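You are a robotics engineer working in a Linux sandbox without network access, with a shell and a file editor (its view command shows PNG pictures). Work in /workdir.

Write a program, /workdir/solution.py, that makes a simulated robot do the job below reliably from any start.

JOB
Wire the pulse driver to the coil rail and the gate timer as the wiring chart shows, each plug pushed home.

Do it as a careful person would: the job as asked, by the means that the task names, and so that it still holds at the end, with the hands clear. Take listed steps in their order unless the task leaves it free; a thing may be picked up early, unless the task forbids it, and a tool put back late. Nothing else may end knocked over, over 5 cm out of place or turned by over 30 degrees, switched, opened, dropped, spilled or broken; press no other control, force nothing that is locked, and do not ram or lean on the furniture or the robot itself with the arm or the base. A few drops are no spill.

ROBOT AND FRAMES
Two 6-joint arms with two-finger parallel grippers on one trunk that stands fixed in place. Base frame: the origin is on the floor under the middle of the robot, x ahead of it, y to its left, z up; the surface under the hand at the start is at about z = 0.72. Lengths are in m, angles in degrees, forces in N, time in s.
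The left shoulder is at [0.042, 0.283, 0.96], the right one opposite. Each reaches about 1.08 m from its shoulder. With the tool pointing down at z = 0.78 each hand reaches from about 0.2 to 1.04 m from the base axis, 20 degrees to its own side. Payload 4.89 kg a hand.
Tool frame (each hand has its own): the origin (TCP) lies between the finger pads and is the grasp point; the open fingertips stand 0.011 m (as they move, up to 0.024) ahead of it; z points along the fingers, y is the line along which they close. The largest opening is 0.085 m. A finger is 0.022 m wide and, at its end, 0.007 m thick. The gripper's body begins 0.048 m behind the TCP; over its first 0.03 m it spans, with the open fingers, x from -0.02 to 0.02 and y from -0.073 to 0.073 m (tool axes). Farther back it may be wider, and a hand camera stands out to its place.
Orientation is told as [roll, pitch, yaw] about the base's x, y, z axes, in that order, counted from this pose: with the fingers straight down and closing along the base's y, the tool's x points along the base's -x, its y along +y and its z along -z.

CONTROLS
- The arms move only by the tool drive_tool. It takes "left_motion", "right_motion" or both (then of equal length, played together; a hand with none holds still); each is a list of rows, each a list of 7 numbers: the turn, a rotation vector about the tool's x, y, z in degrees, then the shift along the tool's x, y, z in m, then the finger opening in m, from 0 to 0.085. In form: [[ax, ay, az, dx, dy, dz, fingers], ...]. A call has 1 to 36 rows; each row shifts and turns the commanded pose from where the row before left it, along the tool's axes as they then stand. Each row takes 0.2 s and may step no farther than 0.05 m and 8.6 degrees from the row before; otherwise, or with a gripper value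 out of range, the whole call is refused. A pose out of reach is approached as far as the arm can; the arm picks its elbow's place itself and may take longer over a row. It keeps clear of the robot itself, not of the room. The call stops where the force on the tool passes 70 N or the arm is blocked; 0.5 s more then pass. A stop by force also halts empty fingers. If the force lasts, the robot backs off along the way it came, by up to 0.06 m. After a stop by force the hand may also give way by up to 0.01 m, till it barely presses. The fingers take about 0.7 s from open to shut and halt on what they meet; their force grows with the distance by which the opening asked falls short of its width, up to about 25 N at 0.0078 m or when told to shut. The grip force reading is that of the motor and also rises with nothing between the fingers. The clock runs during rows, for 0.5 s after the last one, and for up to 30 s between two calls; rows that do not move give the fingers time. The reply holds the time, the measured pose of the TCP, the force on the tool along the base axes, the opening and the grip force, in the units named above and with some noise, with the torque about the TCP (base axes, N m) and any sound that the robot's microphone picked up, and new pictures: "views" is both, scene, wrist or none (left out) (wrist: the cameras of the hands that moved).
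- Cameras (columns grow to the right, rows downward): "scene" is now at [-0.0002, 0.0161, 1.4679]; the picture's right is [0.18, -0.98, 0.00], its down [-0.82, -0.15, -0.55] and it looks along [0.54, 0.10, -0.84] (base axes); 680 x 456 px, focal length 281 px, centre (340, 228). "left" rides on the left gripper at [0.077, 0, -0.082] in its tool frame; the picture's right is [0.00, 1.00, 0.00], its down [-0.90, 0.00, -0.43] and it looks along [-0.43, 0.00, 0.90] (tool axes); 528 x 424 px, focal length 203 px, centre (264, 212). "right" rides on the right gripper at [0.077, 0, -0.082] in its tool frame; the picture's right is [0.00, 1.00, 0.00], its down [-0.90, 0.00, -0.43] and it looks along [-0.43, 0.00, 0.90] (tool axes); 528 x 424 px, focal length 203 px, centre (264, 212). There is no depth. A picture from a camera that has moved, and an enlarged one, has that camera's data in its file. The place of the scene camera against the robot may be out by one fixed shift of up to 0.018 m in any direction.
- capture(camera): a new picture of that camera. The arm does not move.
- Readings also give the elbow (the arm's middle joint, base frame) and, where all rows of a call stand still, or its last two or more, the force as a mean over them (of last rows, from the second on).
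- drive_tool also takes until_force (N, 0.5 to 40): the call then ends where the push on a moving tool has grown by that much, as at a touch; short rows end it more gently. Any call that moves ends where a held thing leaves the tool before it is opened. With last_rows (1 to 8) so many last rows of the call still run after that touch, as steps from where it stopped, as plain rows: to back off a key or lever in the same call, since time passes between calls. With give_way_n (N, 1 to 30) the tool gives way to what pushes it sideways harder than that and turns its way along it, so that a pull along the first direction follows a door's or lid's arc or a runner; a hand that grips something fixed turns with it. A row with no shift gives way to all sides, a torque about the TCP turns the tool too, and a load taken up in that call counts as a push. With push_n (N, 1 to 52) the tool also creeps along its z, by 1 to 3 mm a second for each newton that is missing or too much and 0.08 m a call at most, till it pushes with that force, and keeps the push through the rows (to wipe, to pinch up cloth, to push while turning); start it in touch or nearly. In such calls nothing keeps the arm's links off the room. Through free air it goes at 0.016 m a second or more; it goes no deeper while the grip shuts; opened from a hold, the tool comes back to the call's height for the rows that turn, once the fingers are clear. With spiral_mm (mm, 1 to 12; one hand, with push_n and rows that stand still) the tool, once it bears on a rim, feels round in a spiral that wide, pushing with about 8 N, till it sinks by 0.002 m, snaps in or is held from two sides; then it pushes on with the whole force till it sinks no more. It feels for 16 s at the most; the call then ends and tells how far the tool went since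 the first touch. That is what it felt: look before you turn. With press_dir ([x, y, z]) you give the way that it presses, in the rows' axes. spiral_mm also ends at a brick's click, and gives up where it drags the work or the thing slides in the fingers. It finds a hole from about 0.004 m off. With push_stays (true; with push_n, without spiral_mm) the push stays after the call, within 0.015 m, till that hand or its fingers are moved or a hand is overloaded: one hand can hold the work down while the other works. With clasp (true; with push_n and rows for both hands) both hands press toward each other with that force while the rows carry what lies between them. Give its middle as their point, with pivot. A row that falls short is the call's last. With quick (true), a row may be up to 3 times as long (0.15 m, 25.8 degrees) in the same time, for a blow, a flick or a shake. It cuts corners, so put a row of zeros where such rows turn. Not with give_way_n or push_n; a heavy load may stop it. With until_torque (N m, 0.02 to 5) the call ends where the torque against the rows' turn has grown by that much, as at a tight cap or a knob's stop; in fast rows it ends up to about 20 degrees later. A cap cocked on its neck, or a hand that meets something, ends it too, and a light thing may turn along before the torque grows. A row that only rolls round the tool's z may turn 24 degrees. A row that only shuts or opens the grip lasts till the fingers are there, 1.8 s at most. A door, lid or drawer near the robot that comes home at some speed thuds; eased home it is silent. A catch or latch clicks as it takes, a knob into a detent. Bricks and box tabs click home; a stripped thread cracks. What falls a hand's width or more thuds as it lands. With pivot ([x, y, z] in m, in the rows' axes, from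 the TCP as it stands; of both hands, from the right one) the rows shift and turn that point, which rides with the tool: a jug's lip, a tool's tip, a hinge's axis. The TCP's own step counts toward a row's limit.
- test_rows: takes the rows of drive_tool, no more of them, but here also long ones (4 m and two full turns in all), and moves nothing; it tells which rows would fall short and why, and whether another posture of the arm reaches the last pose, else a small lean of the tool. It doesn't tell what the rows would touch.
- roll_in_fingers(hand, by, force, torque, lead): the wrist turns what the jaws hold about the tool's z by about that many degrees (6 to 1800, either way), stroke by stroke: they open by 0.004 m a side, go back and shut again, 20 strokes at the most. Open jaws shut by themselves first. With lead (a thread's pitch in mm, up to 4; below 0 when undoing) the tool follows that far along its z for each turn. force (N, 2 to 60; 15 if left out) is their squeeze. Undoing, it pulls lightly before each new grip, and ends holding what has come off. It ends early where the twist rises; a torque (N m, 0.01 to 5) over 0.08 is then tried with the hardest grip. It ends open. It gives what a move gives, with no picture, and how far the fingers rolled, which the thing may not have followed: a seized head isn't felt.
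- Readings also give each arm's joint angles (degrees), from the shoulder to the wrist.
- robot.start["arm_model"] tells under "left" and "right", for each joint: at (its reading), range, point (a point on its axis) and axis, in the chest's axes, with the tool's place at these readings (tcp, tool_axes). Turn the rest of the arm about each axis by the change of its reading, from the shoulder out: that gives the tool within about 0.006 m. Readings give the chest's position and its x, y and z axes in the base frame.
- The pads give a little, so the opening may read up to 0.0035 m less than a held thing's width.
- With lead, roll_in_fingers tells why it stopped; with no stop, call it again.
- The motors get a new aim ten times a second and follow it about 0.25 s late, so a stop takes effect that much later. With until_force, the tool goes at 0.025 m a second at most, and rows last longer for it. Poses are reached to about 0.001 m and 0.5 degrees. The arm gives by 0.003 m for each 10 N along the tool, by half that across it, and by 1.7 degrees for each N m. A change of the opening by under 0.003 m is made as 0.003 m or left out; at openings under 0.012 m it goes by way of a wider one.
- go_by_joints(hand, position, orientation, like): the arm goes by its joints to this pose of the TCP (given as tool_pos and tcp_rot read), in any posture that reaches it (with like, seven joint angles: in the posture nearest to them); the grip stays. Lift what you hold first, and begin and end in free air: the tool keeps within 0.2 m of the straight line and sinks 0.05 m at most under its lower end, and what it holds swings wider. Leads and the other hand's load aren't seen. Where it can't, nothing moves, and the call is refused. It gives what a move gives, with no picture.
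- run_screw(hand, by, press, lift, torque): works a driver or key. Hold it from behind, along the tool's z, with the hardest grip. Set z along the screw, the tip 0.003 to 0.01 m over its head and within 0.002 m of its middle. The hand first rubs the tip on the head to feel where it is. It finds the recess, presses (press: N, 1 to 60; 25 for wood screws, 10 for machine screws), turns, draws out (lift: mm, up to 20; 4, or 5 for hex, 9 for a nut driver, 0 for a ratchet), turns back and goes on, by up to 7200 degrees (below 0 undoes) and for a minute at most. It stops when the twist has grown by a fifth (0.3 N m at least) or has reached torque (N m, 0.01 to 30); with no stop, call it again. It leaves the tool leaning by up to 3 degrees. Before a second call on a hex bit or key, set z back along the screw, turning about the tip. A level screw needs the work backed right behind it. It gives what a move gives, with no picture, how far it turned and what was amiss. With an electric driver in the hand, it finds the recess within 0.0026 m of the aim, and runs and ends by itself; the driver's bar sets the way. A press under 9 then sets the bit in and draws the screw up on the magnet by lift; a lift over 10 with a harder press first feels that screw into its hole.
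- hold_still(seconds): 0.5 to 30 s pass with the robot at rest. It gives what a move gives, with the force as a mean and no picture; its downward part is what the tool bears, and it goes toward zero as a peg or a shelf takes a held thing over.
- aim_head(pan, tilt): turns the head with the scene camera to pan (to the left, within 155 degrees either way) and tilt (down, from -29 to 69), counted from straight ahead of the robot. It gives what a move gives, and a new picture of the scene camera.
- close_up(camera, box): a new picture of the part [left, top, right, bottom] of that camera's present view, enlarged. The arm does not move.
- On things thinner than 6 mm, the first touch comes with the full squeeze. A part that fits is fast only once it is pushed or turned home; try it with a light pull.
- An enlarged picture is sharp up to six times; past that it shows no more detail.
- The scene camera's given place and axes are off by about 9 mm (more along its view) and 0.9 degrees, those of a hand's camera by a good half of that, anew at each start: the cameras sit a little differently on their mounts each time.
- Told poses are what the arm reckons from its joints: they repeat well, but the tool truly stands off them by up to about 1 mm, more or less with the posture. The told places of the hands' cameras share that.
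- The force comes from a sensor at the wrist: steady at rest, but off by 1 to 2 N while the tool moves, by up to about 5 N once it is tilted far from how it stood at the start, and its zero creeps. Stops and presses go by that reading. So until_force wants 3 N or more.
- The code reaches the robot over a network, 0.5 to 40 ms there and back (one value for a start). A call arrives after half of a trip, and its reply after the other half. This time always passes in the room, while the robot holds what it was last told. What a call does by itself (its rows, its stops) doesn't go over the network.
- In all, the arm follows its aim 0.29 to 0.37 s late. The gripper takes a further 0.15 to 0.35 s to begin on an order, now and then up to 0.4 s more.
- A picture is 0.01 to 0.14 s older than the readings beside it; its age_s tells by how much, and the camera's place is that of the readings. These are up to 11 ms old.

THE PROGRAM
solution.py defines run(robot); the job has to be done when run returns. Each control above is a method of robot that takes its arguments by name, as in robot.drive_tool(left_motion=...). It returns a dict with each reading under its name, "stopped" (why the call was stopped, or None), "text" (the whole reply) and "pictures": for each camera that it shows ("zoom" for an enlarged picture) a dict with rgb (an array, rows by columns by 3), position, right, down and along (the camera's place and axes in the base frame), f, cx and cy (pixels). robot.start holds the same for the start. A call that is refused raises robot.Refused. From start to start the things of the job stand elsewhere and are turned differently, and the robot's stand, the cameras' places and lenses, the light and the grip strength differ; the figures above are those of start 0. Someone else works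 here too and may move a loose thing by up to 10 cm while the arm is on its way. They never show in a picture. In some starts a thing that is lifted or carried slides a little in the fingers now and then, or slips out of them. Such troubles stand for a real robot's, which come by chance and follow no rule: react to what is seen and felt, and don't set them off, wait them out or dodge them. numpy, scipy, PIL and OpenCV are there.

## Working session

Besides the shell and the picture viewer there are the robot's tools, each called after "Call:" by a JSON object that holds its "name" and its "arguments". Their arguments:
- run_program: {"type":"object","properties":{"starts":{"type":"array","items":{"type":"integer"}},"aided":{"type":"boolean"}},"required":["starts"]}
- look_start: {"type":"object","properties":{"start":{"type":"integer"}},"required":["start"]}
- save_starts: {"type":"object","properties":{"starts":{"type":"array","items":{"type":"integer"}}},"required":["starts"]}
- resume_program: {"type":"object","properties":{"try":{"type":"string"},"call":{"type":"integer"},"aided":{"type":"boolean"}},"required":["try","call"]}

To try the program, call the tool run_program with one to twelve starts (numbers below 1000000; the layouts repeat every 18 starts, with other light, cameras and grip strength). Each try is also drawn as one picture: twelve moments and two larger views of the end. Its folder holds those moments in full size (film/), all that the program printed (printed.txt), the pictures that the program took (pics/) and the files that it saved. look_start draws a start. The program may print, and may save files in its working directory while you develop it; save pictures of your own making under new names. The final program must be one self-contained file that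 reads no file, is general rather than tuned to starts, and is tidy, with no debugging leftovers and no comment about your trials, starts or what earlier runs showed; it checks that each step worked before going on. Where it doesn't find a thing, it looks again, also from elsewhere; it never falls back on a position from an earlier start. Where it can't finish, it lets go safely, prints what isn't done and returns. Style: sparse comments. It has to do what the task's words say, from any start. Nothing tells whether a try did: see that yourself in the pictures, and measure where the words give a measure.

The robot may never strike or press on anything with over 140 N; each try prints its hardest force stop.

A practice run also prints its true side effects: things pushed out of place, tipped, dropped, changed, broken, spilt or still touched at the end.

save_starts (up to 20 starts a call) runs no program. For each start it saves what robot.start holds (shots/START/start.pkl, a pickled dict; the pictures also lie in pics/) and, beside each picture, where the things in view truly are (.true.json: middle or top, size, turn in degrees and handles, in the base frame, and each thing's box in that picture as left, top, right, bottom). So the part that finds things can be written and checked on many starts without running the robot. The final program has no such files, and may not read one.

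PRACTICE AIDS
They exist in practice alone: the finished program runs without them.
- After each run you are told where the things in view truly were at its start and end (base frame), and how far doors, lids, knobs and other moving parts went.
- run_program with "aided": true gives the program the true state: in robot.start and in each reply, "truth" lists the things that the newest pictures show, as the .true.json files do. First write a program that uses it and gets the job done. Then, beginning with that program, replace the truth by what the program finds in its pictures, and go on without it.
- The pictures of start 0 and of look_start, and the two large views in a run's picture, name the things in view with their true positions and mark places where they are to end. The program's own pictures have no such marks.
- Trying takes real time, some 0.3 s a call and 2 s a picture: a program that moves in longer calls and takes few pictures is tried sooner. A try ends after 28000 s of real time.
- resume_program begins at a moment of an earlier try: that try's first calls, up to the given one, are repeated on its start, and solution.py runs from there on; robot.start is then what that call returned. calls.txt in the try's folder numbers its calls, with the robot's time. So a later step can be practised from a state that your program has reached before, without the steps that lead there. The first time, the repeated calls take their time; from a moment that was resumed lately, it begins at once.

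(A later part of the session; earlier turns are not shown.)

```bash
cd /workdir && cat src/e_bench.py src/b_boxes.py
```

```text
def log(*words):  # dbg
    with open('log.txt', 'a') as f:  # dbg
        print(*[np.round(w, 4) if isinstance(w, (np.ndarray, float)) else w for w in words], file=f)  # dbg


class Bench:
    """The boxes and the chart, and the hands' moves and looks in front of them."""

    def __init__(self, robot):
        self.robot = robot
        self.arms = Arms(robot)
        self.boxes = self.chart = self.front = self.hand = None
        self.seated = set()
        self.held = dict.fromkeys(HANDS)

    def note(self, *words):  # dbg
        r, h = self.arms.reading, self.hand or 'left'  # dbg
        heard = [t for t in r['text'].split('\n') if 'heard' in t]  # dbg
        log('%6.1f' % r['time_s'], *words, '|', h[0], r[h + '_tool_pos'], r[h + '_tcp_rot'], r[h + '_force'], r[h + '_width'], r[h + '_finger_force'], r.get('stopped'), *heard)  # dbg

    @property
    def yaw(self):
        return self.boxes[1, 3]

    @property
    def sockets(self):
        return socket_places(self.boxes)

    @property
    def other(self):
        return HANDS[self.hand == 'left']

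    def spot(self, out, left, z):
        """A place given by its distance in front of the driver and to the left of its middle."""
        return level(self.boxes[1, :3] - out * heading(self.yaw) + left * beside(self.yaw), z)

    def out(self, points):
        return (self.boxes[1, :3] - points) @ heading(self.yaw)

    def left(self, points):
        return (points - self.boxes[1, :3]) @ beside(self.yaw)

    def pair(self, colour):
        """The left and the right socket of a lead."""
        return [k for k in range(12) if self.chart[k] == colour]

    # Finding the boxes and reading the chart

    def first_looks(self):
        for camera in ('right', 'left', 'scene'):
            yield View(self.robot.start['pictures'][camera])
        for x, y in ((0.55, -0.15), (0.7, -0.15), (0.55, -0.35), (0.55, 0.1)):
            self.use('right')
            self.arms.move({'right': [(np.array([x, y, 1.15]), attitude(0), OPEN)]}, settle=1)
            yield self.arms.look('right')

    def measure_sockets(self, boxes):
        """Both hands look at the sockets from several sides; tells whether the sightings agree."""
        arms, sightings = self.arms, []
        groups = {'left': (0, 1), 'right': (2, 3)}
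        looks = np.zeros(4, int)
        self.hand = None
        for turn, pitch, distance in SOCKET_VIEWS:
            places, yaw = socket_places(boxes).reshape(2, 6, 3), boxes[1, 3]
            poses = [gazing(part.mean(0) + 0.01 * UP, distance, yaw + np.radians(turn), np.radians(pitch))
                     for part in places]
            arms.move({h: [(*pose, OPEN)] for h, pose in zip(HANDS, poses)}, settle=1)
            for hand, part in zip(HANDS, places):
                margin = (0.02 if looks[list(groups[hand])].all() else 0.055) * beside(yaw)
                view = arms.look(hand, np.concatenate([part + margin, part - margin]))
                sights = {}
                for group in groups[hand]:
                    found = sight_group(view, boxes, group, 0.007 if looks[group] else 0.035)
                    if len(found) >= 2:
                        looks[group] += 1
                        sights.update(found)
                if sights:
                    sightings.append((hand, view, sights))
            if not sightings:
                continue
            boxes, arms.mount, misfit = adjust(boxes, sightings)
            self.note('sockets', looks, misfit)  # dbg
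            if looks.min() >= 3 and misfit < 3:
                break
        self.boxes = boxes
        return looks.min() >= 2 and misfit < 3

    def survey(self):
        for view in self.first_looks():
            boxes = rough_boxes(view)
            if boxes is not None and self.measure_sockets(boxes):
                log('boxes', self.boxes.ravel(), self.arms.mount)  # dbg
                return
        raise Trouble('the sockets were not found')

    def read_chart(self):
        for left, back, pitch in ((0, 0.36, -38), (0.06, 0.4, -34), (-0.06, 0.4, -34), (0, 0.46, -28)):
            self.use('left')
            target = self.spot(-0.18, left, SOCKET_Z + 0.18)
            self.go(*gazing(target, back, self.yaw, np.radians(pitch)), OPEN, strict=False)
            view = self.arms.look('left', target + np.outer([-0.27, 0.27], beside(self.yaw)))
            self.chart = read_chart(view, self.spot(-0.2, left, SOCKET_Z + 0.165), self.yaw)
            self.note('chart', self.chart)  # dbg
            if self.chart:
                return
        raise Trouble('the wiring chart could not be read')

    # Moving one hand while the other waits

    def use(self, hand):
        """Makes a hand the working one; the other goes aside unless it holds something."""
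        if hand != self.hand:
            self.hand = hand
            if not self.held[self.other]:
                self.park(self.other)

    def park(self, hand):
        at, axes = self.arms.aim[hand]
        rest = np.array([0.4, 0.6 * SIDE[hand], 1.05]) if self.boxes is None else self.spot(0.18, 0.55 * SIDE[hand], 1.05)
        self.arms.move({hand: [(level(at, max(at[2], HOVER)), axes, None), (rest, attitude(0), None)]})

    def hand_for(self, *places):
        spare = {hand: reach_left(hand, np.array(places)).min() for hand in HANDS}
        return self.hand if spare[self.hand] > 0.08 else max(HANDS, key=spare.get)

    def go(self, at, axes, grip=None, by=(), strict=True, **options):
        path = [(p, a, grip) for p, a in (*by, (at, axes))]
        return (self.arms.travel if strict else self.arms.move)({self.hand: path}, **options)

    def rise(self, height):
        """The waypoint straight above the hand, if it is lower than that."""
        at, axes = self.arms.aim[self.hand]
        return [(level(at, height), axes)] if at[2] < height - 0.005 else []

    def facing(self, along):
        """The hand's heading for gripping something that runs this way."""
        turn = wrap(along - self.yaw)
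        return self.yaw + (turn if abs(turn) < WIDEST_TURN else wrap(turn + np.pi))

    def has_room(self, place, yaw, gap):
        """Whether the gripper clears the boxes and the plugs in them when it is down there."""
        turn = yaw - self.yaw
        if self.out(place) < 0.004 + 0.02 * abs(np.cos(turn)) + 0.057 * abs(np.sin(turn)):
            return False
        tails = self.sockets[sorted(self.seated), None] - np.outer([0.02, 0.03, 0.04], heading(self.yaw)) - place
        return not np.any((np.abs(tails @ heading(yaw)) < 0.017) & (np.abs(tails @ beside(yaw)) < gap / 2 + 0.02))

    # Looking at the leads

    def ground(self, views, sheet):
        points = sheet.points()
        rays = (points - views[0].at) @ self.arms.pose(self.hand)[1]
        clear_of_fingers = rays[..., 0] > -0.6 * rays[..., 2]
        return Ground(views, sheet, clear_of_fingers & self.on_table(points))

    def on_table(self, points):
        return (self.out(points) > 0.004) & (self.out(points) < np.polyval(self.front, self.left(points)) - 0.003)

    def table_front(self, views):
        """The table's front edge as a line: its distance from the driver against the way to the left."""
        sheet = Sheet(self.spot(0.28, 0, PLUG_Z), -beside(self.yaw), -heading(self.yaw), 0.56, 0.12, 0.001)
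        edge = []
        for view in views:
            rgb, seen = sheet.draw(view)
            table = ndimage.median_filter(np.median(rgb[:30], axis=0), (61, 1))
            plain = seen & (np.abs(np.log((rgb + 2) / (table + 2))).max(-1) < 0.25)
            columns = np.flatnonzero(seen[:40].all(0))
            edge.append(sheet.point(columns, np.cumsum(plain - 0.5, axis=0).argmax(0)[columns]))
        edge = np.concatenate(edge)[::4]
        return siegelslopes(self.out(edge), self.left(edge))[:2]

    def overview(self, left=0.0):
        self.go(self.spot(0.11, left, TABLE + 0.29), attitude(self.yaw), GAP, by=self.rise(HOVER), settle=1)
        views = [self.arms.look(self.hand, [self.spot(out, side, PLUG_Z) for out in (-0.02, 0.3) for side in half])
                 for half in ((0.35, -0.025), (0.025, -0.35))]
        self.front = self.table_front(views)
        return self.ground(views, Sheet(self.spot(0.155, 0, PLUG_Z), -beside(self.yaw), -heading(self.yaw), 0.74, 0.31, 0.001))

    def look_down(self, place, along):
        """Looks from straight above a place at what lies behind and around it."""
        yaw = self.yaw + np.clip(wrap(self.facing(along) - self.yaw), -1.2, 1.2)
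        at = within_reach(self.hand, level(place + CAMERA_AT[0] * heading(yaw), HOVER))
        self.go(at, attitude(yaw), GAP, by=self.rise(HOVER), settle=1)
        sheet = Sheet(level(place, PLUG_Z) - 0.02 * heading(along), -beside(yaw), -heading(yaw), 0.2, 0.2, 0.0006)
        return self.ground([self.arms.look(self.hand, sheet.points()[::20, ::20])], sheet)

    def seen_in(self, ground, socket):
        """How a plug in a socket appears on the table's plane."""
        ray = self.sockets[socket] - PLUG_HALF * heading(self.yaw) - ground.eye
        return Plug(self.chart[socket], ground.eye + ray * (PLUG_Z - ground.eye[2]) / ray[2], self.yaw)

    def loose(self, ground, colour):
        """The plugs of a colour on the table, without those that are in their sockets."""
        inside = [self.seen_in(ground, k).points(np.array([[0, 0], [-0.016, 0]])) for k in self.pair(colour) if k in self.seated]
        return [plug for plug in ground.plugs(colour)
                if all(np.linalg.norm(plug.place - p, axis=-1).min() > 0.012 for p in inside)]

    def ends(self, ground, colour):
        """The loose ends of a lead, each with the course of its cord."""
        seated = [k for k in self.pair(colour) if k in self.seated]
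        plugs = self.loose(ground, colour)
        for plug in plugs:
            plug.course = ground.trace(plug)
            plug.score -= max(0.7 - ground.shown(colour, plug.course[:14]), 0)
        plugs = sorted((p for p in plugs if p.score > 0.55), key=lambda p: -p.score)
        if seated:
            hidden = Plug.ending(colour, ground.trace(self.seen_in(ground, seated[0])))
            return [next((p for p in plugs if p.score > 0.85 or np.linalg.norm(p.place - hidden.place) < 0.04), hidden)]
        if plugs:
            hidden = Plug.ending(colour, plugs[0].course)
            twins = (p for p in plugs[1:] if p.score > 0.85 or np.linalg.norm(p.place - hidden.place) < 0.03)
            return [plugs[0], next(twins, hidden)]
        legs = ground.legs(colour)
        if legs is None:
            return []
        course = np.concatenate([legs[0][:0:-1], legs[1]])
        return [Plug.ending(colour, course), Plug.ending(colour, course[::-1])]

    def lead(self, ground, colour):
        """A lead as it lies, or None if it is not found."""
        seated = [self.seen_in(ground, k) for k in self.pair(colour) if k in self.seated]
        ends = self.ends(ground, colour) if len(seated) < 2 else []
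        links = int(CORD / 2 / LINK) + 1
        halves = [np.concatenate([plug.points(np.array([[0.012, 0.0]])), plug.course[:links]]) for plug in ends]
        halves += [ground.trace(plug, CORD / 2) for plug in seated]
        return Lead(ground, colour, ends, halves) if len(halves) == 2 else None

    def inspect(self, plug, within):
        """Looks closely where a plug should be; gives it as it lies now or None, and what lies around."""
        for _ in range(2):
            ground = self.look_down(plug.place, plug.yaw)
            near = [p for p in self.loose(ground, plug.colour) if np.linalg.norm(p.place - plug.place) < within]
            if not near:
                return None, ground
            found = max(near, key=lambda p: p.score - 3 * np.linalg.norm(p.place - plug.place))
            if np.linalg.norm(found.place - plug.place) < 0.02:
                break
            plug, within = found, 0.02
        found.course = ground.trace(found, 0.06)
        return found, ground

    def held_colour(self):
        at, axes = self.arms.pose(self.hand)
        local = np.array([[(x, y, 0.016) for x in np.linspace(-0.002, 0.014, 17)] for y in np.linspace(-0.3, 0.3, 7)])
        points = at + local * [1, max(self.arms.width(self.hand), 0.003), 1] @ axes.T
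        view = self.arms.look(self.hand, points, 4)
        lines = np.median(sample(blur(view.rgb, 2), view.project(points)), axis=1)
        hue, chroma, value = hue_and_chroma(balanced(lines, np.median(view.rgb, axis=(0, 1))))
        k = np.argmax(chroma * value)
        log('    colour', np.round(lines[k]), float(hue[k]), float(chroma[k]))  # dbg
        return min(HUES, key=lambda c: hue_gap(hue[k], HUES[c])) if chroma[k] > 0.25 and chroma[k] * value[k] > 8 else 'black'

    def plug_gaps(self):
        """How far the plug in each socket stands out beyond its place at home; None for an empty socket."""
        gaps = []
        for group in range(4):
            sockets = range(3 * group, 3 * group + 3)
            middle = self.sockets[sockets[1]] - 0.025 * heading(self.yaw)
            self.use(self.hand_for(middle))
            self.go(level(middle + CAMERA_AT[0] * heading(self.yaw), HOVER + 0.04), attitude(self.yaw), GAP,
                    by=self.rise(HOVER), settle=1)
            sheet = Sheet(middle - 0.015 * heading(self.yaw), -beside(self.yaw), -heading(self.yaw), 0.14, 0.08, 0.0004)
            ground = self.ground([self.arms.look(self.hand, sheet.points()[::20, ::20])], sheet)
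            gaps += [ground.standing_out(self.chart[k], self.sockets[k], self.boxes[SOCKET_BOX[k], 3]) for k in sockets]
        self.note('gaps', [g if g is None else round(float(g) * 1000, 1) for g in gaps])  # dbg
        return gaps

def blobs(mask, sheet, least):
    count, _, stats, middles = cv2.connectedComponentsWithStats(mask.astype(np.uint8))
    found = [(stats[i, 4] * sheet.step ** 2, sheet.point(*middles[i])) for i in range(1, count)]
    return sorted((b for b in found if b[0] > least), key=lambda b: -b[0])


def rough_boxes(view):
    """The three boxes (x, y, z, yaw of each front) from the purple timer and the blue driver, or None."""
    sheet = Sheet(np.array([0.65, 0.0, BOX_TOP]), -beside(0), -heading(0), 1.6, 0.9, 0.003)
    rgb, seen = sheet.draw(view)
    _, chroma, value = hue_and_chroma(rgb)
    plain = seen & (chroma < 0.25) & (value > 70) & (value < 235)
    if plain.sum() < 200:
        return None
    hue, chroma, value = hue_and_chroma(balanced(blur(rgb, 1), np.median(rgb[plain], axis=0)))

    def areas(middle, least):
        mask = (seen & (hue_gap(hue, middle) < 28) & (chroma > 0.2) & (value > 25)).astype(np.uint8)
        mask = cv2.morphologyEx(mask, cv2.MORPH_OPEN, np.ones((3, 3)))
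        return blobs(cv2.morphologyEx(mask, cv2.MORPH_CLOSE, np.ones((13, 13))), sheet, least)

    for size, timer in areas(290, 0.004):
        for _, driver in areas(212, 0.004):
            row = driver - timer
            if size < 0.03 and 0.12 < np.linalg.norm(row) < 0.3 and row[1] > abs(row[0]):
                yaw = np.arctan2(-row[0], row[1])
                front = timer - 0.04 * heading(yaw)
                return np.array([[*(front + side * beside(yaw))[:2], SOCKET_Z, yaw] for side in (0.438, 0.216, 0)])
    return None
```

```bash
cd /workdir && cat src/d_leads.py src/c_sockets.py; cat lg.py ov.py pic.py
```

```text
def colour_shares(ratio, spread):
    """How much of each lead colour a cell shows, from its ratio to the background."""
    hue, _, value = hue_and_chroma(ratio)
    chroma = value - ratio.min(-1)
    share = np.clip(2.5 * chroma / np.maximum(ndimage.maximum_filter(chroma, spread), 0.45) - 0.75, 0, 1)
    gaps = np.stack([hue_gap(hue, h) for h in HUES.values()])
    shares = {c: share * (gaps.argmin(0) == k) * (gaps[k] < 25) for k, c in enumerate(HUES)}
    shares['black'] = np.clip((0.72 - value) / 0.2, 0, 1) * np.clip((0.24 - chroma) / 0.1, 0, 1)
    return {c: s.astype(np.float32) for c, s in shares.items()}


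def terminal_dots(dark, step):
    """The cells of the chart's row of twelve dots, from left to right, or None."""
    spots = blur(cv2.morphologyEx(dark, cv2.MORPH_OPEN, disc(0.007, step)), 0.002 / step)
    peaks = np.argwhere((spots == ndimage.maximum_filter(spots, int(0.018 / step))) & (spots > 0.25))
    peaks = np.array(sorted(sorted(peaks, key=lambda p: -spots[tuple(p)])[:60], key=lambda p: p[1]))
    best, dots = 0, None
    for a, b in itertools.combinations(peaks, 2):
        if 0.2 < (b[1] - a[1]) * step < 0.6 and abs(b[0] - a[0]) < 0.25 * (b[1] - a[1]):
            off = peaks[:, 0] - np.interp(peaks[:, 1], [a[1], b[1]], [a[0], b[0]], -1e3, -1e3)
            row = peaks[np.abs(off) * step < 0.003]
            gaps = np.diff(row[:, 1])
            if len(row) == 12 and gaps.max() < 1.6 * gaps.min() and spots[tuple(row.T)].sum() > best:
                best, dots = spots[tuple(row.T)].sum(), row[:, ::-1]
    return dots


def read_chart(view, place, yaw):
    """The colour of the wire at each of the twelve sockets, or None."""
    sheet = Sheet(place, -beside(yaw), -unit(UP + 0.35 * heading(yaw)), 0.66, 0.3, 0.001)
    rgb, seen = sheet.draw(view)
    rgb = blur(rgb, 0.8)
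    paper = blur(cv2.morphologyEx(rgb, cv2.MORPH_CLOSE, np.ones((25, 25))), 3)
    ratio = (rgb + 2) / (paper + 2)
    dots = terminal_dots((1 - ratio.max(-1)) * seen, sheet.step)
    if dots is None:
        return None
    gap = np.median(np.diff(dots[:, 0]))
    stub = np.stack(np.meshgrid(np.linspace(-0.25, 0.25, 17), np.linspace(0.6, 0.75, 4)), -1) * gap
    colours = []
    for dot in dots:
        across = sample(ratio, dot + stub + 0.5).mean(0)
        wire = across[across.min(-1).argmin()]
        hue = hue_and_chroma(wire)[0]
        coloured = np.ptp(wire) > 0.3 * (1 - wire.min())
        colours.append(min(HUES, key=lambda c: hue_gap(hue, HUES[c])) if coloured else 'black')
    return colours if all(colours.count(c) == 2 for c in COLOURS) else None


def patch(along, across):
    """Points in a plug's own axes (given in mm), on both sides of its axis."""
    return np.array([(a, s * b) for a in along for b in across for s in (1, -1)]) / 1000


def disc(size, step):
    return cv2.getStructuringElement(cv2.MORPH_ELLIPSE, (int(size / step) | 1,) * 2)


def floor_cells(rgb, seen, step):
    """The wide warm-coloured areas that reach the border of what is seen."""
    hue, chroma, _ = hue_and_chroma(blur(rgb, 0.001 / step))
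    warm = ((chroma > 0.13) & (hue_gap(hue, 30) < 40) & seen).astype(np.uint8)
    labels, count = ndimage.label(cv2.morphologyEx(warm, cv2.MORPH_OPEN, disc(0.014, step)))
    border = ~ndimage.binary_erosion(seen, iterations=3)
    floor = np.zeros(seen.shape, np.uint8)
    for k in range(1, count + 1):
        if (border & (labels == k)).sum() * step / 3 > 0.05:
            floor[labels == k] = 1
    return cv2.dilate(floor, disc(0.008, step)) > 0


PLUG_SHOWS = [(0.35, patch(np.linspace(-12.5, 12.5, 11), (1.5, 4.5))),
              (0.15, patch((10.5, 12.5), (1.5, 3.5))),
              (0.30, patch((-17, -20, -23), (1,))),
              (0.20, patch((-27, -31), (0.3,)))]
PLUG_FRONT = [(0.25, patch((15.5, 17.5), (3, 5))), (0.35, patch((17, 21, 25, 30), (0.5, 1.5)))]
PLUG_SIDES = [(0.45, patch(np.linspace(-12, 12, 9), (7.5, 9))), (0.20, patch((-18, -22, -26), (6.5,)))]


class Plug:
    """A plug on the table; score is 0 where it is hidden and only its cord's course tells its place."""

    def __init__(self, colour, place, yaw, score=0.0, course=None):
        self.colour, self.place, self.yaw, self.score, self.course = colour, place, yaw, score, course

    @classmethod
    def ending(cls, colour, course):
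        """The plug at the end of a course."""
        way = unit(course[-1] - course[-4])
        return cls(colour, course[-1] + PLUG_TAIL * way, yaw_of(way), 0.0, course[::-1])

    def points(self, local):
        return self.place + local[..., :1] * heading(self.yaw) + local[..., 1:] * beside(self.yaw)


class Ground:
    """Pictures from one place, laid on the table and split into the leads' colours."""

    def __init__(self, views, sheet, free):
        self.eye, self.sheet = views[0].at, sheet
        step = sheet.step
        self.seen = np.zeros(sheet.shape, bool)
        self.shares = {c: np.zeros(sheet.shape, np.float32) for c in COLOURS}
        for view in views:
            rgb, seen = sheet.draw(view)
            seen &= free
            if seen.sum() < 100:
                continue
            rgb = balanced(rgb, np.median(rgb[seen], axis=0)).astype(np.float32)
            seen &= ~floor_cells(rgb, seen, step)
            bright = np.where(seen, rgb.mean(-1), np.median(rgb.mean(-1)[seen]))
            small = cv2.resize(bright.clip(0, 255), None, fx=step / 0.002, fy=step / 0.002, interpolation=cv2.INTER_AREA)
            table = cv2.resize(cv2.medianBlur(small.astype(np.uint8), 35), sheet.shape[::-1]).astype(np.float32)
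            ratio = (blur(rgb, 0.0005 / step) + 2) / (table[..., None] + 2)
            for colour, share in colour_shares(ratio, int(0.007 / step) | 1).items():
                self.shares[colour] = np.maximum(self.shares[colour], share * seen)
            self.seen |= seen
        self.any = np.clip(sum(self.shares.values()), 0, 1)
        # What is dark right beside a coloured lead may be its shadow.
        coloured = np.clip(sum(self.shares[c] for c in HUES), 0, 1)
        bodies = cv2.morphologyEx(coloured, cv2.MORPH_OPEN, disc(0.008, step))
        shade = np.maximum(cv2.dilate(coloured, disc(0.011, step)), cv2.dilate(bodies, disc(0.024, step)))
        self.sure = dict(self.shares, black=self.shares['black'] * (1 - 0.6 * shade))

    def at(self, image, points, outside=0.0):
        return sample(image - np.float32(outside), self.sheet.cell(points) + 0.5, cv2.BORDER_CONSTANT) + outside

    def widened(self, place, yaw):
        """How much wider a round thing looks from the side."""
        ray = self.eye - place
        return np.hypot(1, ray @ beside(yaw) / ray[2])

    def match(self, shows, own, place):
        """The best place, heading and score of a plug near the given place."""
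        yaw = 0.0
        for shift, turn, turns in ((0.003, 15, 12), (0.001, 4, 4), (0.0003, 1, 3)):
            steps = shift * np.arange(-4, 5)
            places = place + np.array([(x, y, 0) for x in steps for y in steps])
            yaws = yaw + np.radians(turn) * np.arange(-turns, turns + 1)
            sides = []
            for image, pattern in ((shows, PLUG_SHOWS), (own, PLUG_FRONT), (own, PLUG_SIDES)):
                local = np.concatenate([points for _, points in pattern])
                weights = np.concatenate([np.full(len(points), w / len(points)) for w, points in pattern])
                spots = np.stack([Plug(None, 0, y).points(local * [1, self.widened(place, y)]) for y in yaws])
                values = self.at(image, places[:, None, None] + spots) * weights
                sides.append(np.stack([values[..., ::2].sum(-1), values[..., 1::2].sum(-1)]))
            # A shadow or the lead's other plug may lie along one side.
            spill = 1.7 * sides[2].min(0) + 0.3 * sides[2].max(0)
            scores = sides[0].sum(0) - sides[1].sum(0) - spill
            i, j = np.unravel_index(scores.argmax(), scores.shape)
            place, yaw = places[i], yaws[j]
        return place, wrap(yaw), scores.max()

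    def plugs(self, colour):
        """The plugs of a colour that lie on the table, the surest first."""
        own, step = self.sure[colour], self.sheet.step
        filled = cv2.morphologyEx(own, cv2.MORPH_CLOSE, disc(0.006, step))
        shows = blur(np.maximum(filled, 0.55 * self.any), 0.0006 / step)
        spills = blur(np.where(self.seen, own, np.float32(0.4)), 0.0006 / step)
        body = blur(filled, 0.004 / step)
        peaks = np.argwhere((body == ndimage.maximum_filter(body, int(0.012 / step))) & (body > 0.45))
        tried, found = [], []
        for row, col in sorted(peaks, key=lambda p: -body[tuple(p)]):
            place = self.sheet.point(col, row)
            if len(tried) < 14 and all(np.linalg.norm(place - other) > 0.008 for other in tried):
                tried.append(place)
                found.append(Plug(colour, *self.match(shows, spills, place)))
        kept = []
        for plug in sorted(found, key=lambda p: -p.score):
            if plug.score > 0.6 and all(np.linalg.norm(plug.place - other.place) > 0.035
                                        or abs((plug.place - other.place) @ beside(other.yaw)) > 0.009
                                        for other in kept):
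                kept.append(plug)
        return kept

    def trace(self, plug, length=CORD):
        """The course of the cord from a plug's tail."""
        step = self.sheet.step
        shows = np.where(self.seen, np.maximum(self.sure[plug.colour], 0.5 * self.any), np.float32(0.3))
        shows = blur(np.minimum(shows, 0.3 + blur(shows, 0.0015 / step)), 0.0007 / step)
        turns = np.radians(np.arange(-36, 37, 6))
        points = plug.points(np.array([[[-PLUG_TAIL, 0.0]]]))
        yaws, scores = np.array([plug.yaw + np.pi]), np.zeros(1)
        for _ in range(int(length / LINK)):
            new = yaws[:, None] + turns
            ends = points[:, -1:] + LINK * np.stack([np.cos(new), np.sin(new), 0 * new], -1)
            total = (scores[:, None] + self.at(shows, ends, 0.3) - 1.2 * turns ** 2).ravel()
            order = np.argsort(-total)
            states = np.column_stack([ends.reshape(-1, 3)[:, :2] // 0.002, new.ravel() // 0.2]) @ [1e6, 1e3, 1]
            keep = order[np.sort(np.unique(states[order], return_index=True)[1])[:80]]
            points = np.concatenate([points[keep // len(turns)], ends.reshape(-1, 1, 3)[keep]], 1)
            yaws, scores = new.ravel()[keep], total[keep]
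        return points[0]

    def shown(self, colour, course):
        """How much of a course shows the colour."""
        return self.at(self.sure[colour], course).mean()

    def legs(self, colour):
        """The two courses that run from a lead's outermost bend to its ends, or None."""
        labels, count = ndimage.label(blur(self.sure[colour], 0.001 / self.sheet.step) > 0.55)
        sizes = np.bincount(labels.ravel())[1:] * self.sheet.step ** 2
        found = []
        for k in np.argsort(-sizes)[:5]:
            if sizes[k] > 6e-5:
                cells = np.argwhere(labels == k + 1)
                row, col = cells[cells[:, 0] > cells[:, 0].max() - 0.004 / self.sheet.step].mean(0)
                ways = (self.sheet.right, -self.sheet.right)
                starts = [Plug(colour, self.sheet.point(col, row) + PLUG_TAIL * way, yaw_of(way)) for way in ways]
                found.append([self.trace(start, CORD / 2) for start in starts])
        return max(found, key=lambda legs: self.shown(colour, np.concatenate(legs)), default=None)

    def refit(self, colour, course):
        """A course that was seen from elsewhere, shifted sideways onto the cord."""
        across = np.cross(UP, unit(np.gradient(course, axis=0)))
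        shifts = np.linspace(-0.012, 0.012, 49)
        shows = self.at(self.sure[colour], course[:, None] + shifts[:, None] * across[:, None])
        shows = ndimage.gaussian_filter(shows, (1.5, 3), mode='nearest') - 15 * np.abs(shifts)
        return course + shifts[shows.argmax(1), None] * across

    def foreign(self, plug, course):
        """A map of all that is not this plug or the given part of its cord."""
        mine = np.zeros(self.sheet.shape, np.uint8)
        wide = self.widened(plug.place, plug.yaw)
        margin = 0.007 if plug.colour == 'black' else 0.003
        for points, radius in ((plug.points(np.array([[0.011, 0.0], [-0.018, 0.0]])), margin + 0.006 * wide),
                               (course, 0.005 * wide)):
            cells = np.round(self.sheet.cell(points)).astype(np.int32)
            cv2.polylines(mine, [cells], False, 1, int(2 * radius / self.sheet.step))
        others = sum(share * (1 - mine if c == plug.colour else 1) for c, share in self.sure.items())
        return np.clip(2 * others - 1, 0, 1).astype(np.float32)

    def area(self, image, place, yaw, along, across):
        """How much of the map (mm2) lies within so many mm along and across from a place."""
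        local = patch(np.arange(-along, along + 0.5), np.arange(0.5, across))
        return self.at(image, Plug(None, place, yaw).points(local)).sum()

    def standing_out(self, colour, socket, yaw):
        """How far a plug's shoulder lies beyond its place at home in this socket, or None without a plug."""
        outs = np.arange(0.008, 0.056, 0.0005)
        local = patch(-1000 * outs, (3.5, 4.5))
        wide = self.at(self.shares[colour], Plug(None, socket, yaw).points(local)).reshape(len(outs), -1).mean(1)
        fit = np.cumsum(wide - 0.5)
        gap = outs[fit.argmax()] - 2 * PLUG_HALF
        return gap if fit.max() > 8 and gap < 0.016 else None



class Lead:
    """A lead as it lies: its loose ends, and its line in steps of 1 mm from the first of them on."""

    def __init__(self, ground, colour, ends, halves):
        self.colour, self.ends = colour, ends
        self.line = resampled(np.concatenate([halves[0], halves[1][::-1]]), 0.001)
        self.tree = cKDTree(self.line)
        across = np.cross(UP, unit(np.gradient(self.line, axis=0)))
        shows = np.where(ndimage.binary_erosion(ground.seen, iterations=3), ground.shares[colour], np.float32(1))
        self.shows = ground.at(shows, self.line + np.array([-0.0008, 0, 0.0008])[:, None, None] * across, 1).max(0)
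        self.beneath = {}

    def distance(self, points):
        return np.minimum(self.tree.query(points, distance_upper_bound=0.04)[0], 0.04)

    def under(self, other):
        """Where along its line the other lead is seen on top of it."""
        distance, nearest = other.tree.query(self.line)
        unbroken = ndimage.minimum_filter1d(other.shows, 3)[nearest]
        return (distance < 0.0025) & (self.shows < np.minimum(unbroken - 0.1, 0.7))

    def seen_from(self, plug):
        """The line from this end on, and how many of its points come before anything lies on it."""
        order = slice(None, None, 1 if plug is self.ends[0] else -1)
        covered = np.any([np.zeros(len(self.line)), *self.beneath.values()], axis=0)[order]
        return self.line[order], int(np.append(covered, True).argmax())

    def side(self, plug):
        """1 for the end that is on the left when the lead lies in its natural bend, else -1."""
        line = self.seen_from(plug)[0] - plug.place
        return 1 if np.cross(line[:-1], line[1:])[:, 2].sum() > 0 else -1

def socket_places(boxes):
    own = boxes[SOCKET_BOX]
    return own[:, :3] + SOCKET_SIDE[:, None] * np.stack([beside(yaw) for yaw in own[:, 3]])


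def hexagon(across, per_side):
    """Points on a nut's outline (column, row) and their outward normals."""
    angles = np.repeat(np.arange(6) * np.pi / 3, per_side)
    normals = np.stack([np.cos(angles), np.sin(angles)], -1)
    along = np.tile(np.linspace(-0.2, 0.2, per_side), 6)[:, None] * across
    return normals * across / 2 + along * normals[:, ::-1] * [-1, 1], normals


def nut_scores(rgb, step):
    """How much each cell of a front panel looks like a dark hole in a nut."""
    image = np.log(blur(rgb, 0.0005 / step) + 12)
    rows, cols = np.indices(image.shape[:2])
    cells = np.stack([cols, rows], -1) + 0.5
    angles = np.arange(12) * np.pi / 6
    ring = np.stack([np.cos(angles), np.sin(angles)], -1) / step
    nut = np.stack([sample(image, cells + 0.0053 * d) for d in ring])
    panel = np.stack([sample(image, cells + 0.0096 * d) for d in ring])
    contrast = np.sort(np.linalg.norm(nut - panel, axis=-1), axis=0)[2]
    uneven = np.median(np.linalg.norm(panel - np.median(panel, axis=0), axis=-1), axis=0)
    hole = np.sort(nut.mean(-1), axis=0)[2] - image.mean(-1)
    return np.minimum(contrast - 2 * uneven, 1.5 * hole)


def nut_middle(view, place, yaw):
    """The pixel of a socket's middle, from the outline of its nut, or None."""
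    sheet = Sheet(place, -beside(yaw), -UP, 0.024, 0.024, 0.0002)
    rgb, seen = sheet.draw(view)
    if not seen[15:-15, 15:-15].all():
        return None
    image = blur(rgb, 1.0)
    panel = np.median(np.concatenate([image[:, :12], image[:, -12:]], 1).reshape(-1, 3), axis=0)
    outline, normals = hexagon(NUT_ACROSS / sheet.step, 7)
    middle, grow = np.array(sheet.shape[::-1]) / 2, 0.0
    for reach in (9, 6, 6):
        steps = np.arange(-reach, reach + 1)
        cuts = sample(image, (middle + outline + grow * normals)[:, None] + steps[:, None] * normals[:, None])
        fall = -np.diff(np.linalg.norm(cuts - panel, axis=-1), axis=1)
        weight = np.maximum(fall - 0.4 * fall.max(1, keepdims=True), 0) + 1e-9
        edge = weight @ (steps[1:] - 0.5) / weight.sum(1)
        design = np.column_stack([normals, np.ones(len(normals))])
        fit = least_squares(lambda p: design @ p - edge, np.zeros(3), loss='cauchy', f_scale=0.5)
        middle, grow = middle + fit.x[:2], grow + fit.x[2]
    if np.mean(np.abs(fit.fun) < 1.3) < 0.7 or abs(grow) > 5:
        return None
    return view.project(sheet.point(*(middle - 0.5)))


def sight_group(view, boxes, group, reach):
    """The pixels of a group of three sockets that lies within reach of where it is expected."""
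    places = socket_places(boxes)[3 * group:3 * group + 3]
    yaw = boxes[SOCKET_BOX[3 * group], 3]
    sheet = Sheet(places[1], -beside(yaw), -UP, 0.1 + 2 * reach, 0.03 + 2 * reach, 0.0006)
    rgb, seen = sheet.draw(view)
    score = nut_scores(rgb, sheet.step) * ndimage.binary_erosion(seen, iterations=8)
    peaks = np.argwhere((score == ndimage.maximum_filter(score, 15)) & (score > 0.04))
    peaks = sorted(peaks, key=lambda p: -score[tuple(p)])[:10]
    found = [(score[r, c], sheet.point(c, r)) for r, c in peaks]
    if reach < 0.01:
        chosen = [next((p for _, p in found if np.linalg.norm(p - place) < reach), None) for place in places]
    else:
        chosen, best = [], 0
        for trio in itertools.combinations(sorted(found, key=lambda f: -f[1] @ beside(yaw)), 3):
            a, b, c = (p for _, p in trio)
            even = np.linalg.norm(a + c - 2 * b) < 0.004 and abs(a[2] - c[2]) < 0.012
            strength = sum(s for s, _ in trio) * (1 - np.linalg.norm(b - places[1]) / (3 * reach))
            if even and 0.06 < np.linalg.norm(a - c) < 0.086 and strength > best:
                chosen, best = [a, b, c], strength
    sights = {3 * group + k: nut_middle(view, p, yaw) for k, p in enumerate(chosen) if p is not None}
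    return {k: px for k, px in sights.items() if px is not None}


def adjust(boxes, sightings):
    """Fits the boxes and both cameras' mounts to the sightings (hand, view, {socket: pixel})."""
    def unpack(p):
        return p[:12].reshape(3, 4), dict(zip(HANDS, p[12:24].reshape(2, 6))), p[24:].reshape(-1, 6)

    def misfit(p):
        now, mounts, wobble = unpack(p)
        places = socket_places(now)
        out = []
        for (hand, view, sights), extra in zip(sightings, wobble):
            view.set_mount(mounts[hand] + extra)
            seen = np.array(list(sights.values()))
            out.append(((view.project(places[list(sights)]) - seen) / view.f / 0.0005).ravel())
        moved = now - boxes
        out += [(moved / [0.05, 0.05, 1, 0.2]).ravel(), (np.diff(moved, axis=0) / [0.02, 0.02, 1, 0.02]).ravel()]
        out += [(now[:, 2] - SOCKET_Z) / 0.0005]
        out += [m / [0.0035, 0.0035, 0.007, 0.007, 0.007, 0.007] for m in mounts.values()]
        return np.concatenate(out + [(wobble / np.repeat([0.0002, 0.0005], 3)).ravel()])

    start = np.concatenate([boxes.ravel(), np.zeros(12 + 6 * len(sightings))])
    fit = least_squares(misfit, start, x_scale=0.001, loss='soft_l1', f_scale=3.0, max_nfev=40)
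    count = 2 * sum(len(s[2]) for s in sightings)
    now, mounts, _ = unpack(fit.x)
    for hand, view, _ in sightings:
        view.set_mount(mounts[hand])
    return now, mounts, np.sqrt(np.mean(fit.fun[:count] ** 2))

import sys,glob,re
pat=sys.argv[2] if len(sys.argv)>2 else 'order|take|press|TROUBLE|spiral|regrip|laid|gaps'
for d in sorted(glob.glob('runs/'+sys.argv[1]),key=lambda d:(d.split('_')[0],int(d.split('start')[-1]))):
    print('\n==',d[5:],end='')
    for l in open(d+'/log.txt'):
        if re.search(pat,l):
            l=l.strip(); a=l.split('|')
            t=re.sub(r'\s+',' ',a[0]).replace('np.float64','').replace('False','F').replace('True','T')
            t=re.sub(r'(\.\d{3})\d+',r'\1',t)
            t=re.sub(r'\(stopped in row (\d+).*?: (.{25}).*',r'(row \1 \2)',t)
            new=re.search('order|TROUBLE|gaps|take',t)
            if 'press' in t:
                v=[float(x) for x in re.search(r'\[(.*)\]',t)[1].split()]
                t='p%s(%.0f,%.0f)'%(t.split()[2],v[0],v[2])
            elif not new and len(a)>1: t=t.split(' ',1)[1]
            if len(a)>1:
                m=re.match(r' (\w) (\[.*?\]) (\[.*?\]) (\[.*?\]) (\S+) (\S+) (.*)',a[1])
                t+=(' '+m[1] if re.search('take|TROUBLE',l) or t[0]=='p' else '')+(' F'+m[4]+' w'+m[5] if re.search('TROUBLE|shut',l) else '')+(' SNAP' if 'snap' in l else '')+(' THUD' if 'thud' in l else '')
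            print(('\n' if new else ' ; ')+t[:150],end='')
print()
import sys,glob,re,json
from dev import load
from mont import mont
exec(open('src/a_core.py').read())
def overviews(d,step=0.0015):
    t=open(d+'/log.txt').read()
    b=np.array([float(x) for x in re.search(r'boxes \[(.*?)\]',t,re.S).group(1).split()]).reshape(3,4)
    fs=[f for f in sorted(glob.glob(d+'/pics/*zoom.json')) if 1.07<json.load(open(f))['position'][2]<1.11 and json.load(open(f))['along'][2]<-0.85]
    sh=Sheet(np.array([b[1,0]-0.14,b[1,1],0.726]),-beside(0),-heading(0),0.72,0.32,step)
    ims=[]
    for f,g in zip(fs[::2],fs[1::2]):
        a,sa=sh.draw(View(load(f[:-5])));c,sc=sh.draw(View(load(g[:-5])))
        half=np.zeros(sh.shape,bool);half[:,:sh.shape[1]//2]=True
        im=np.where(half[...,None],a,c)[:,:,::-1].astype(np.uint8).copy()
        cv2.putText(im,d.split('start')[-1]+':'+f.split('/')[-1][:3],(3,im.shape[0]-5),0,0.5,(255,255,255),1)
        ims.append(im)
    return ims
if __name__=='__main__':
    ims=[]
    for a in sys.argv[1:]:
        p=a.split(':'); o=overviews('runs/'+p[0])
        if len(p)>1: o=o[int(p[1] or 0):int(p[2]) if p[2] else None]
        ims+=o
    mont(ims,4,'v/a.png')
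import sys,glob,re,cv2,json
from mont import mont
# pic.py run t0 t1 [cols] [scale]: pictures taken between two robot times
def between(run,t0,t1):
    d='runs/'+run
    calls=[l.split() for l in open(d+'/calls.txt') if l[0].isdigit()]
    fs=sorted(glob.glob(d+'/pics/*.png'))
    fs=sorted([f for f in fs if not f.split('/')[-1].startswith('000')],key=lambda f:int(f.split('/')[-1].split('_')[0]))
    cs=[c for c in calls if c[3] in('close_up','capture')]
    out=[(f,c[0],c[1]) for f,c in zip(fs,cs) if t0<=float(c[1])<=t1]
    return out
if __name__=='__main__':
    ims=[]
    for a in sys.argv[3:]:
        r,t0,t1=a.split(':')
        for f,n,t in between(r,float(t0),float(t1)):
            im=cv2.imread(f); im=cv2.resize(im,(int(float(sys.argv[2])),int(float(sys.argv[2])*im.shape[0]/im.shape[1])),interpolation=cv2.INTER_AREA)
            cv2.putText(im,'%s #%s %ss'%(r.split('start')[-1],n,t),(3,14),0,0.5,(0,255,255),1); ims.append(im)
    mont(ims,int(sys.argv[1]),'v/a.png'); print(len(ims))
```

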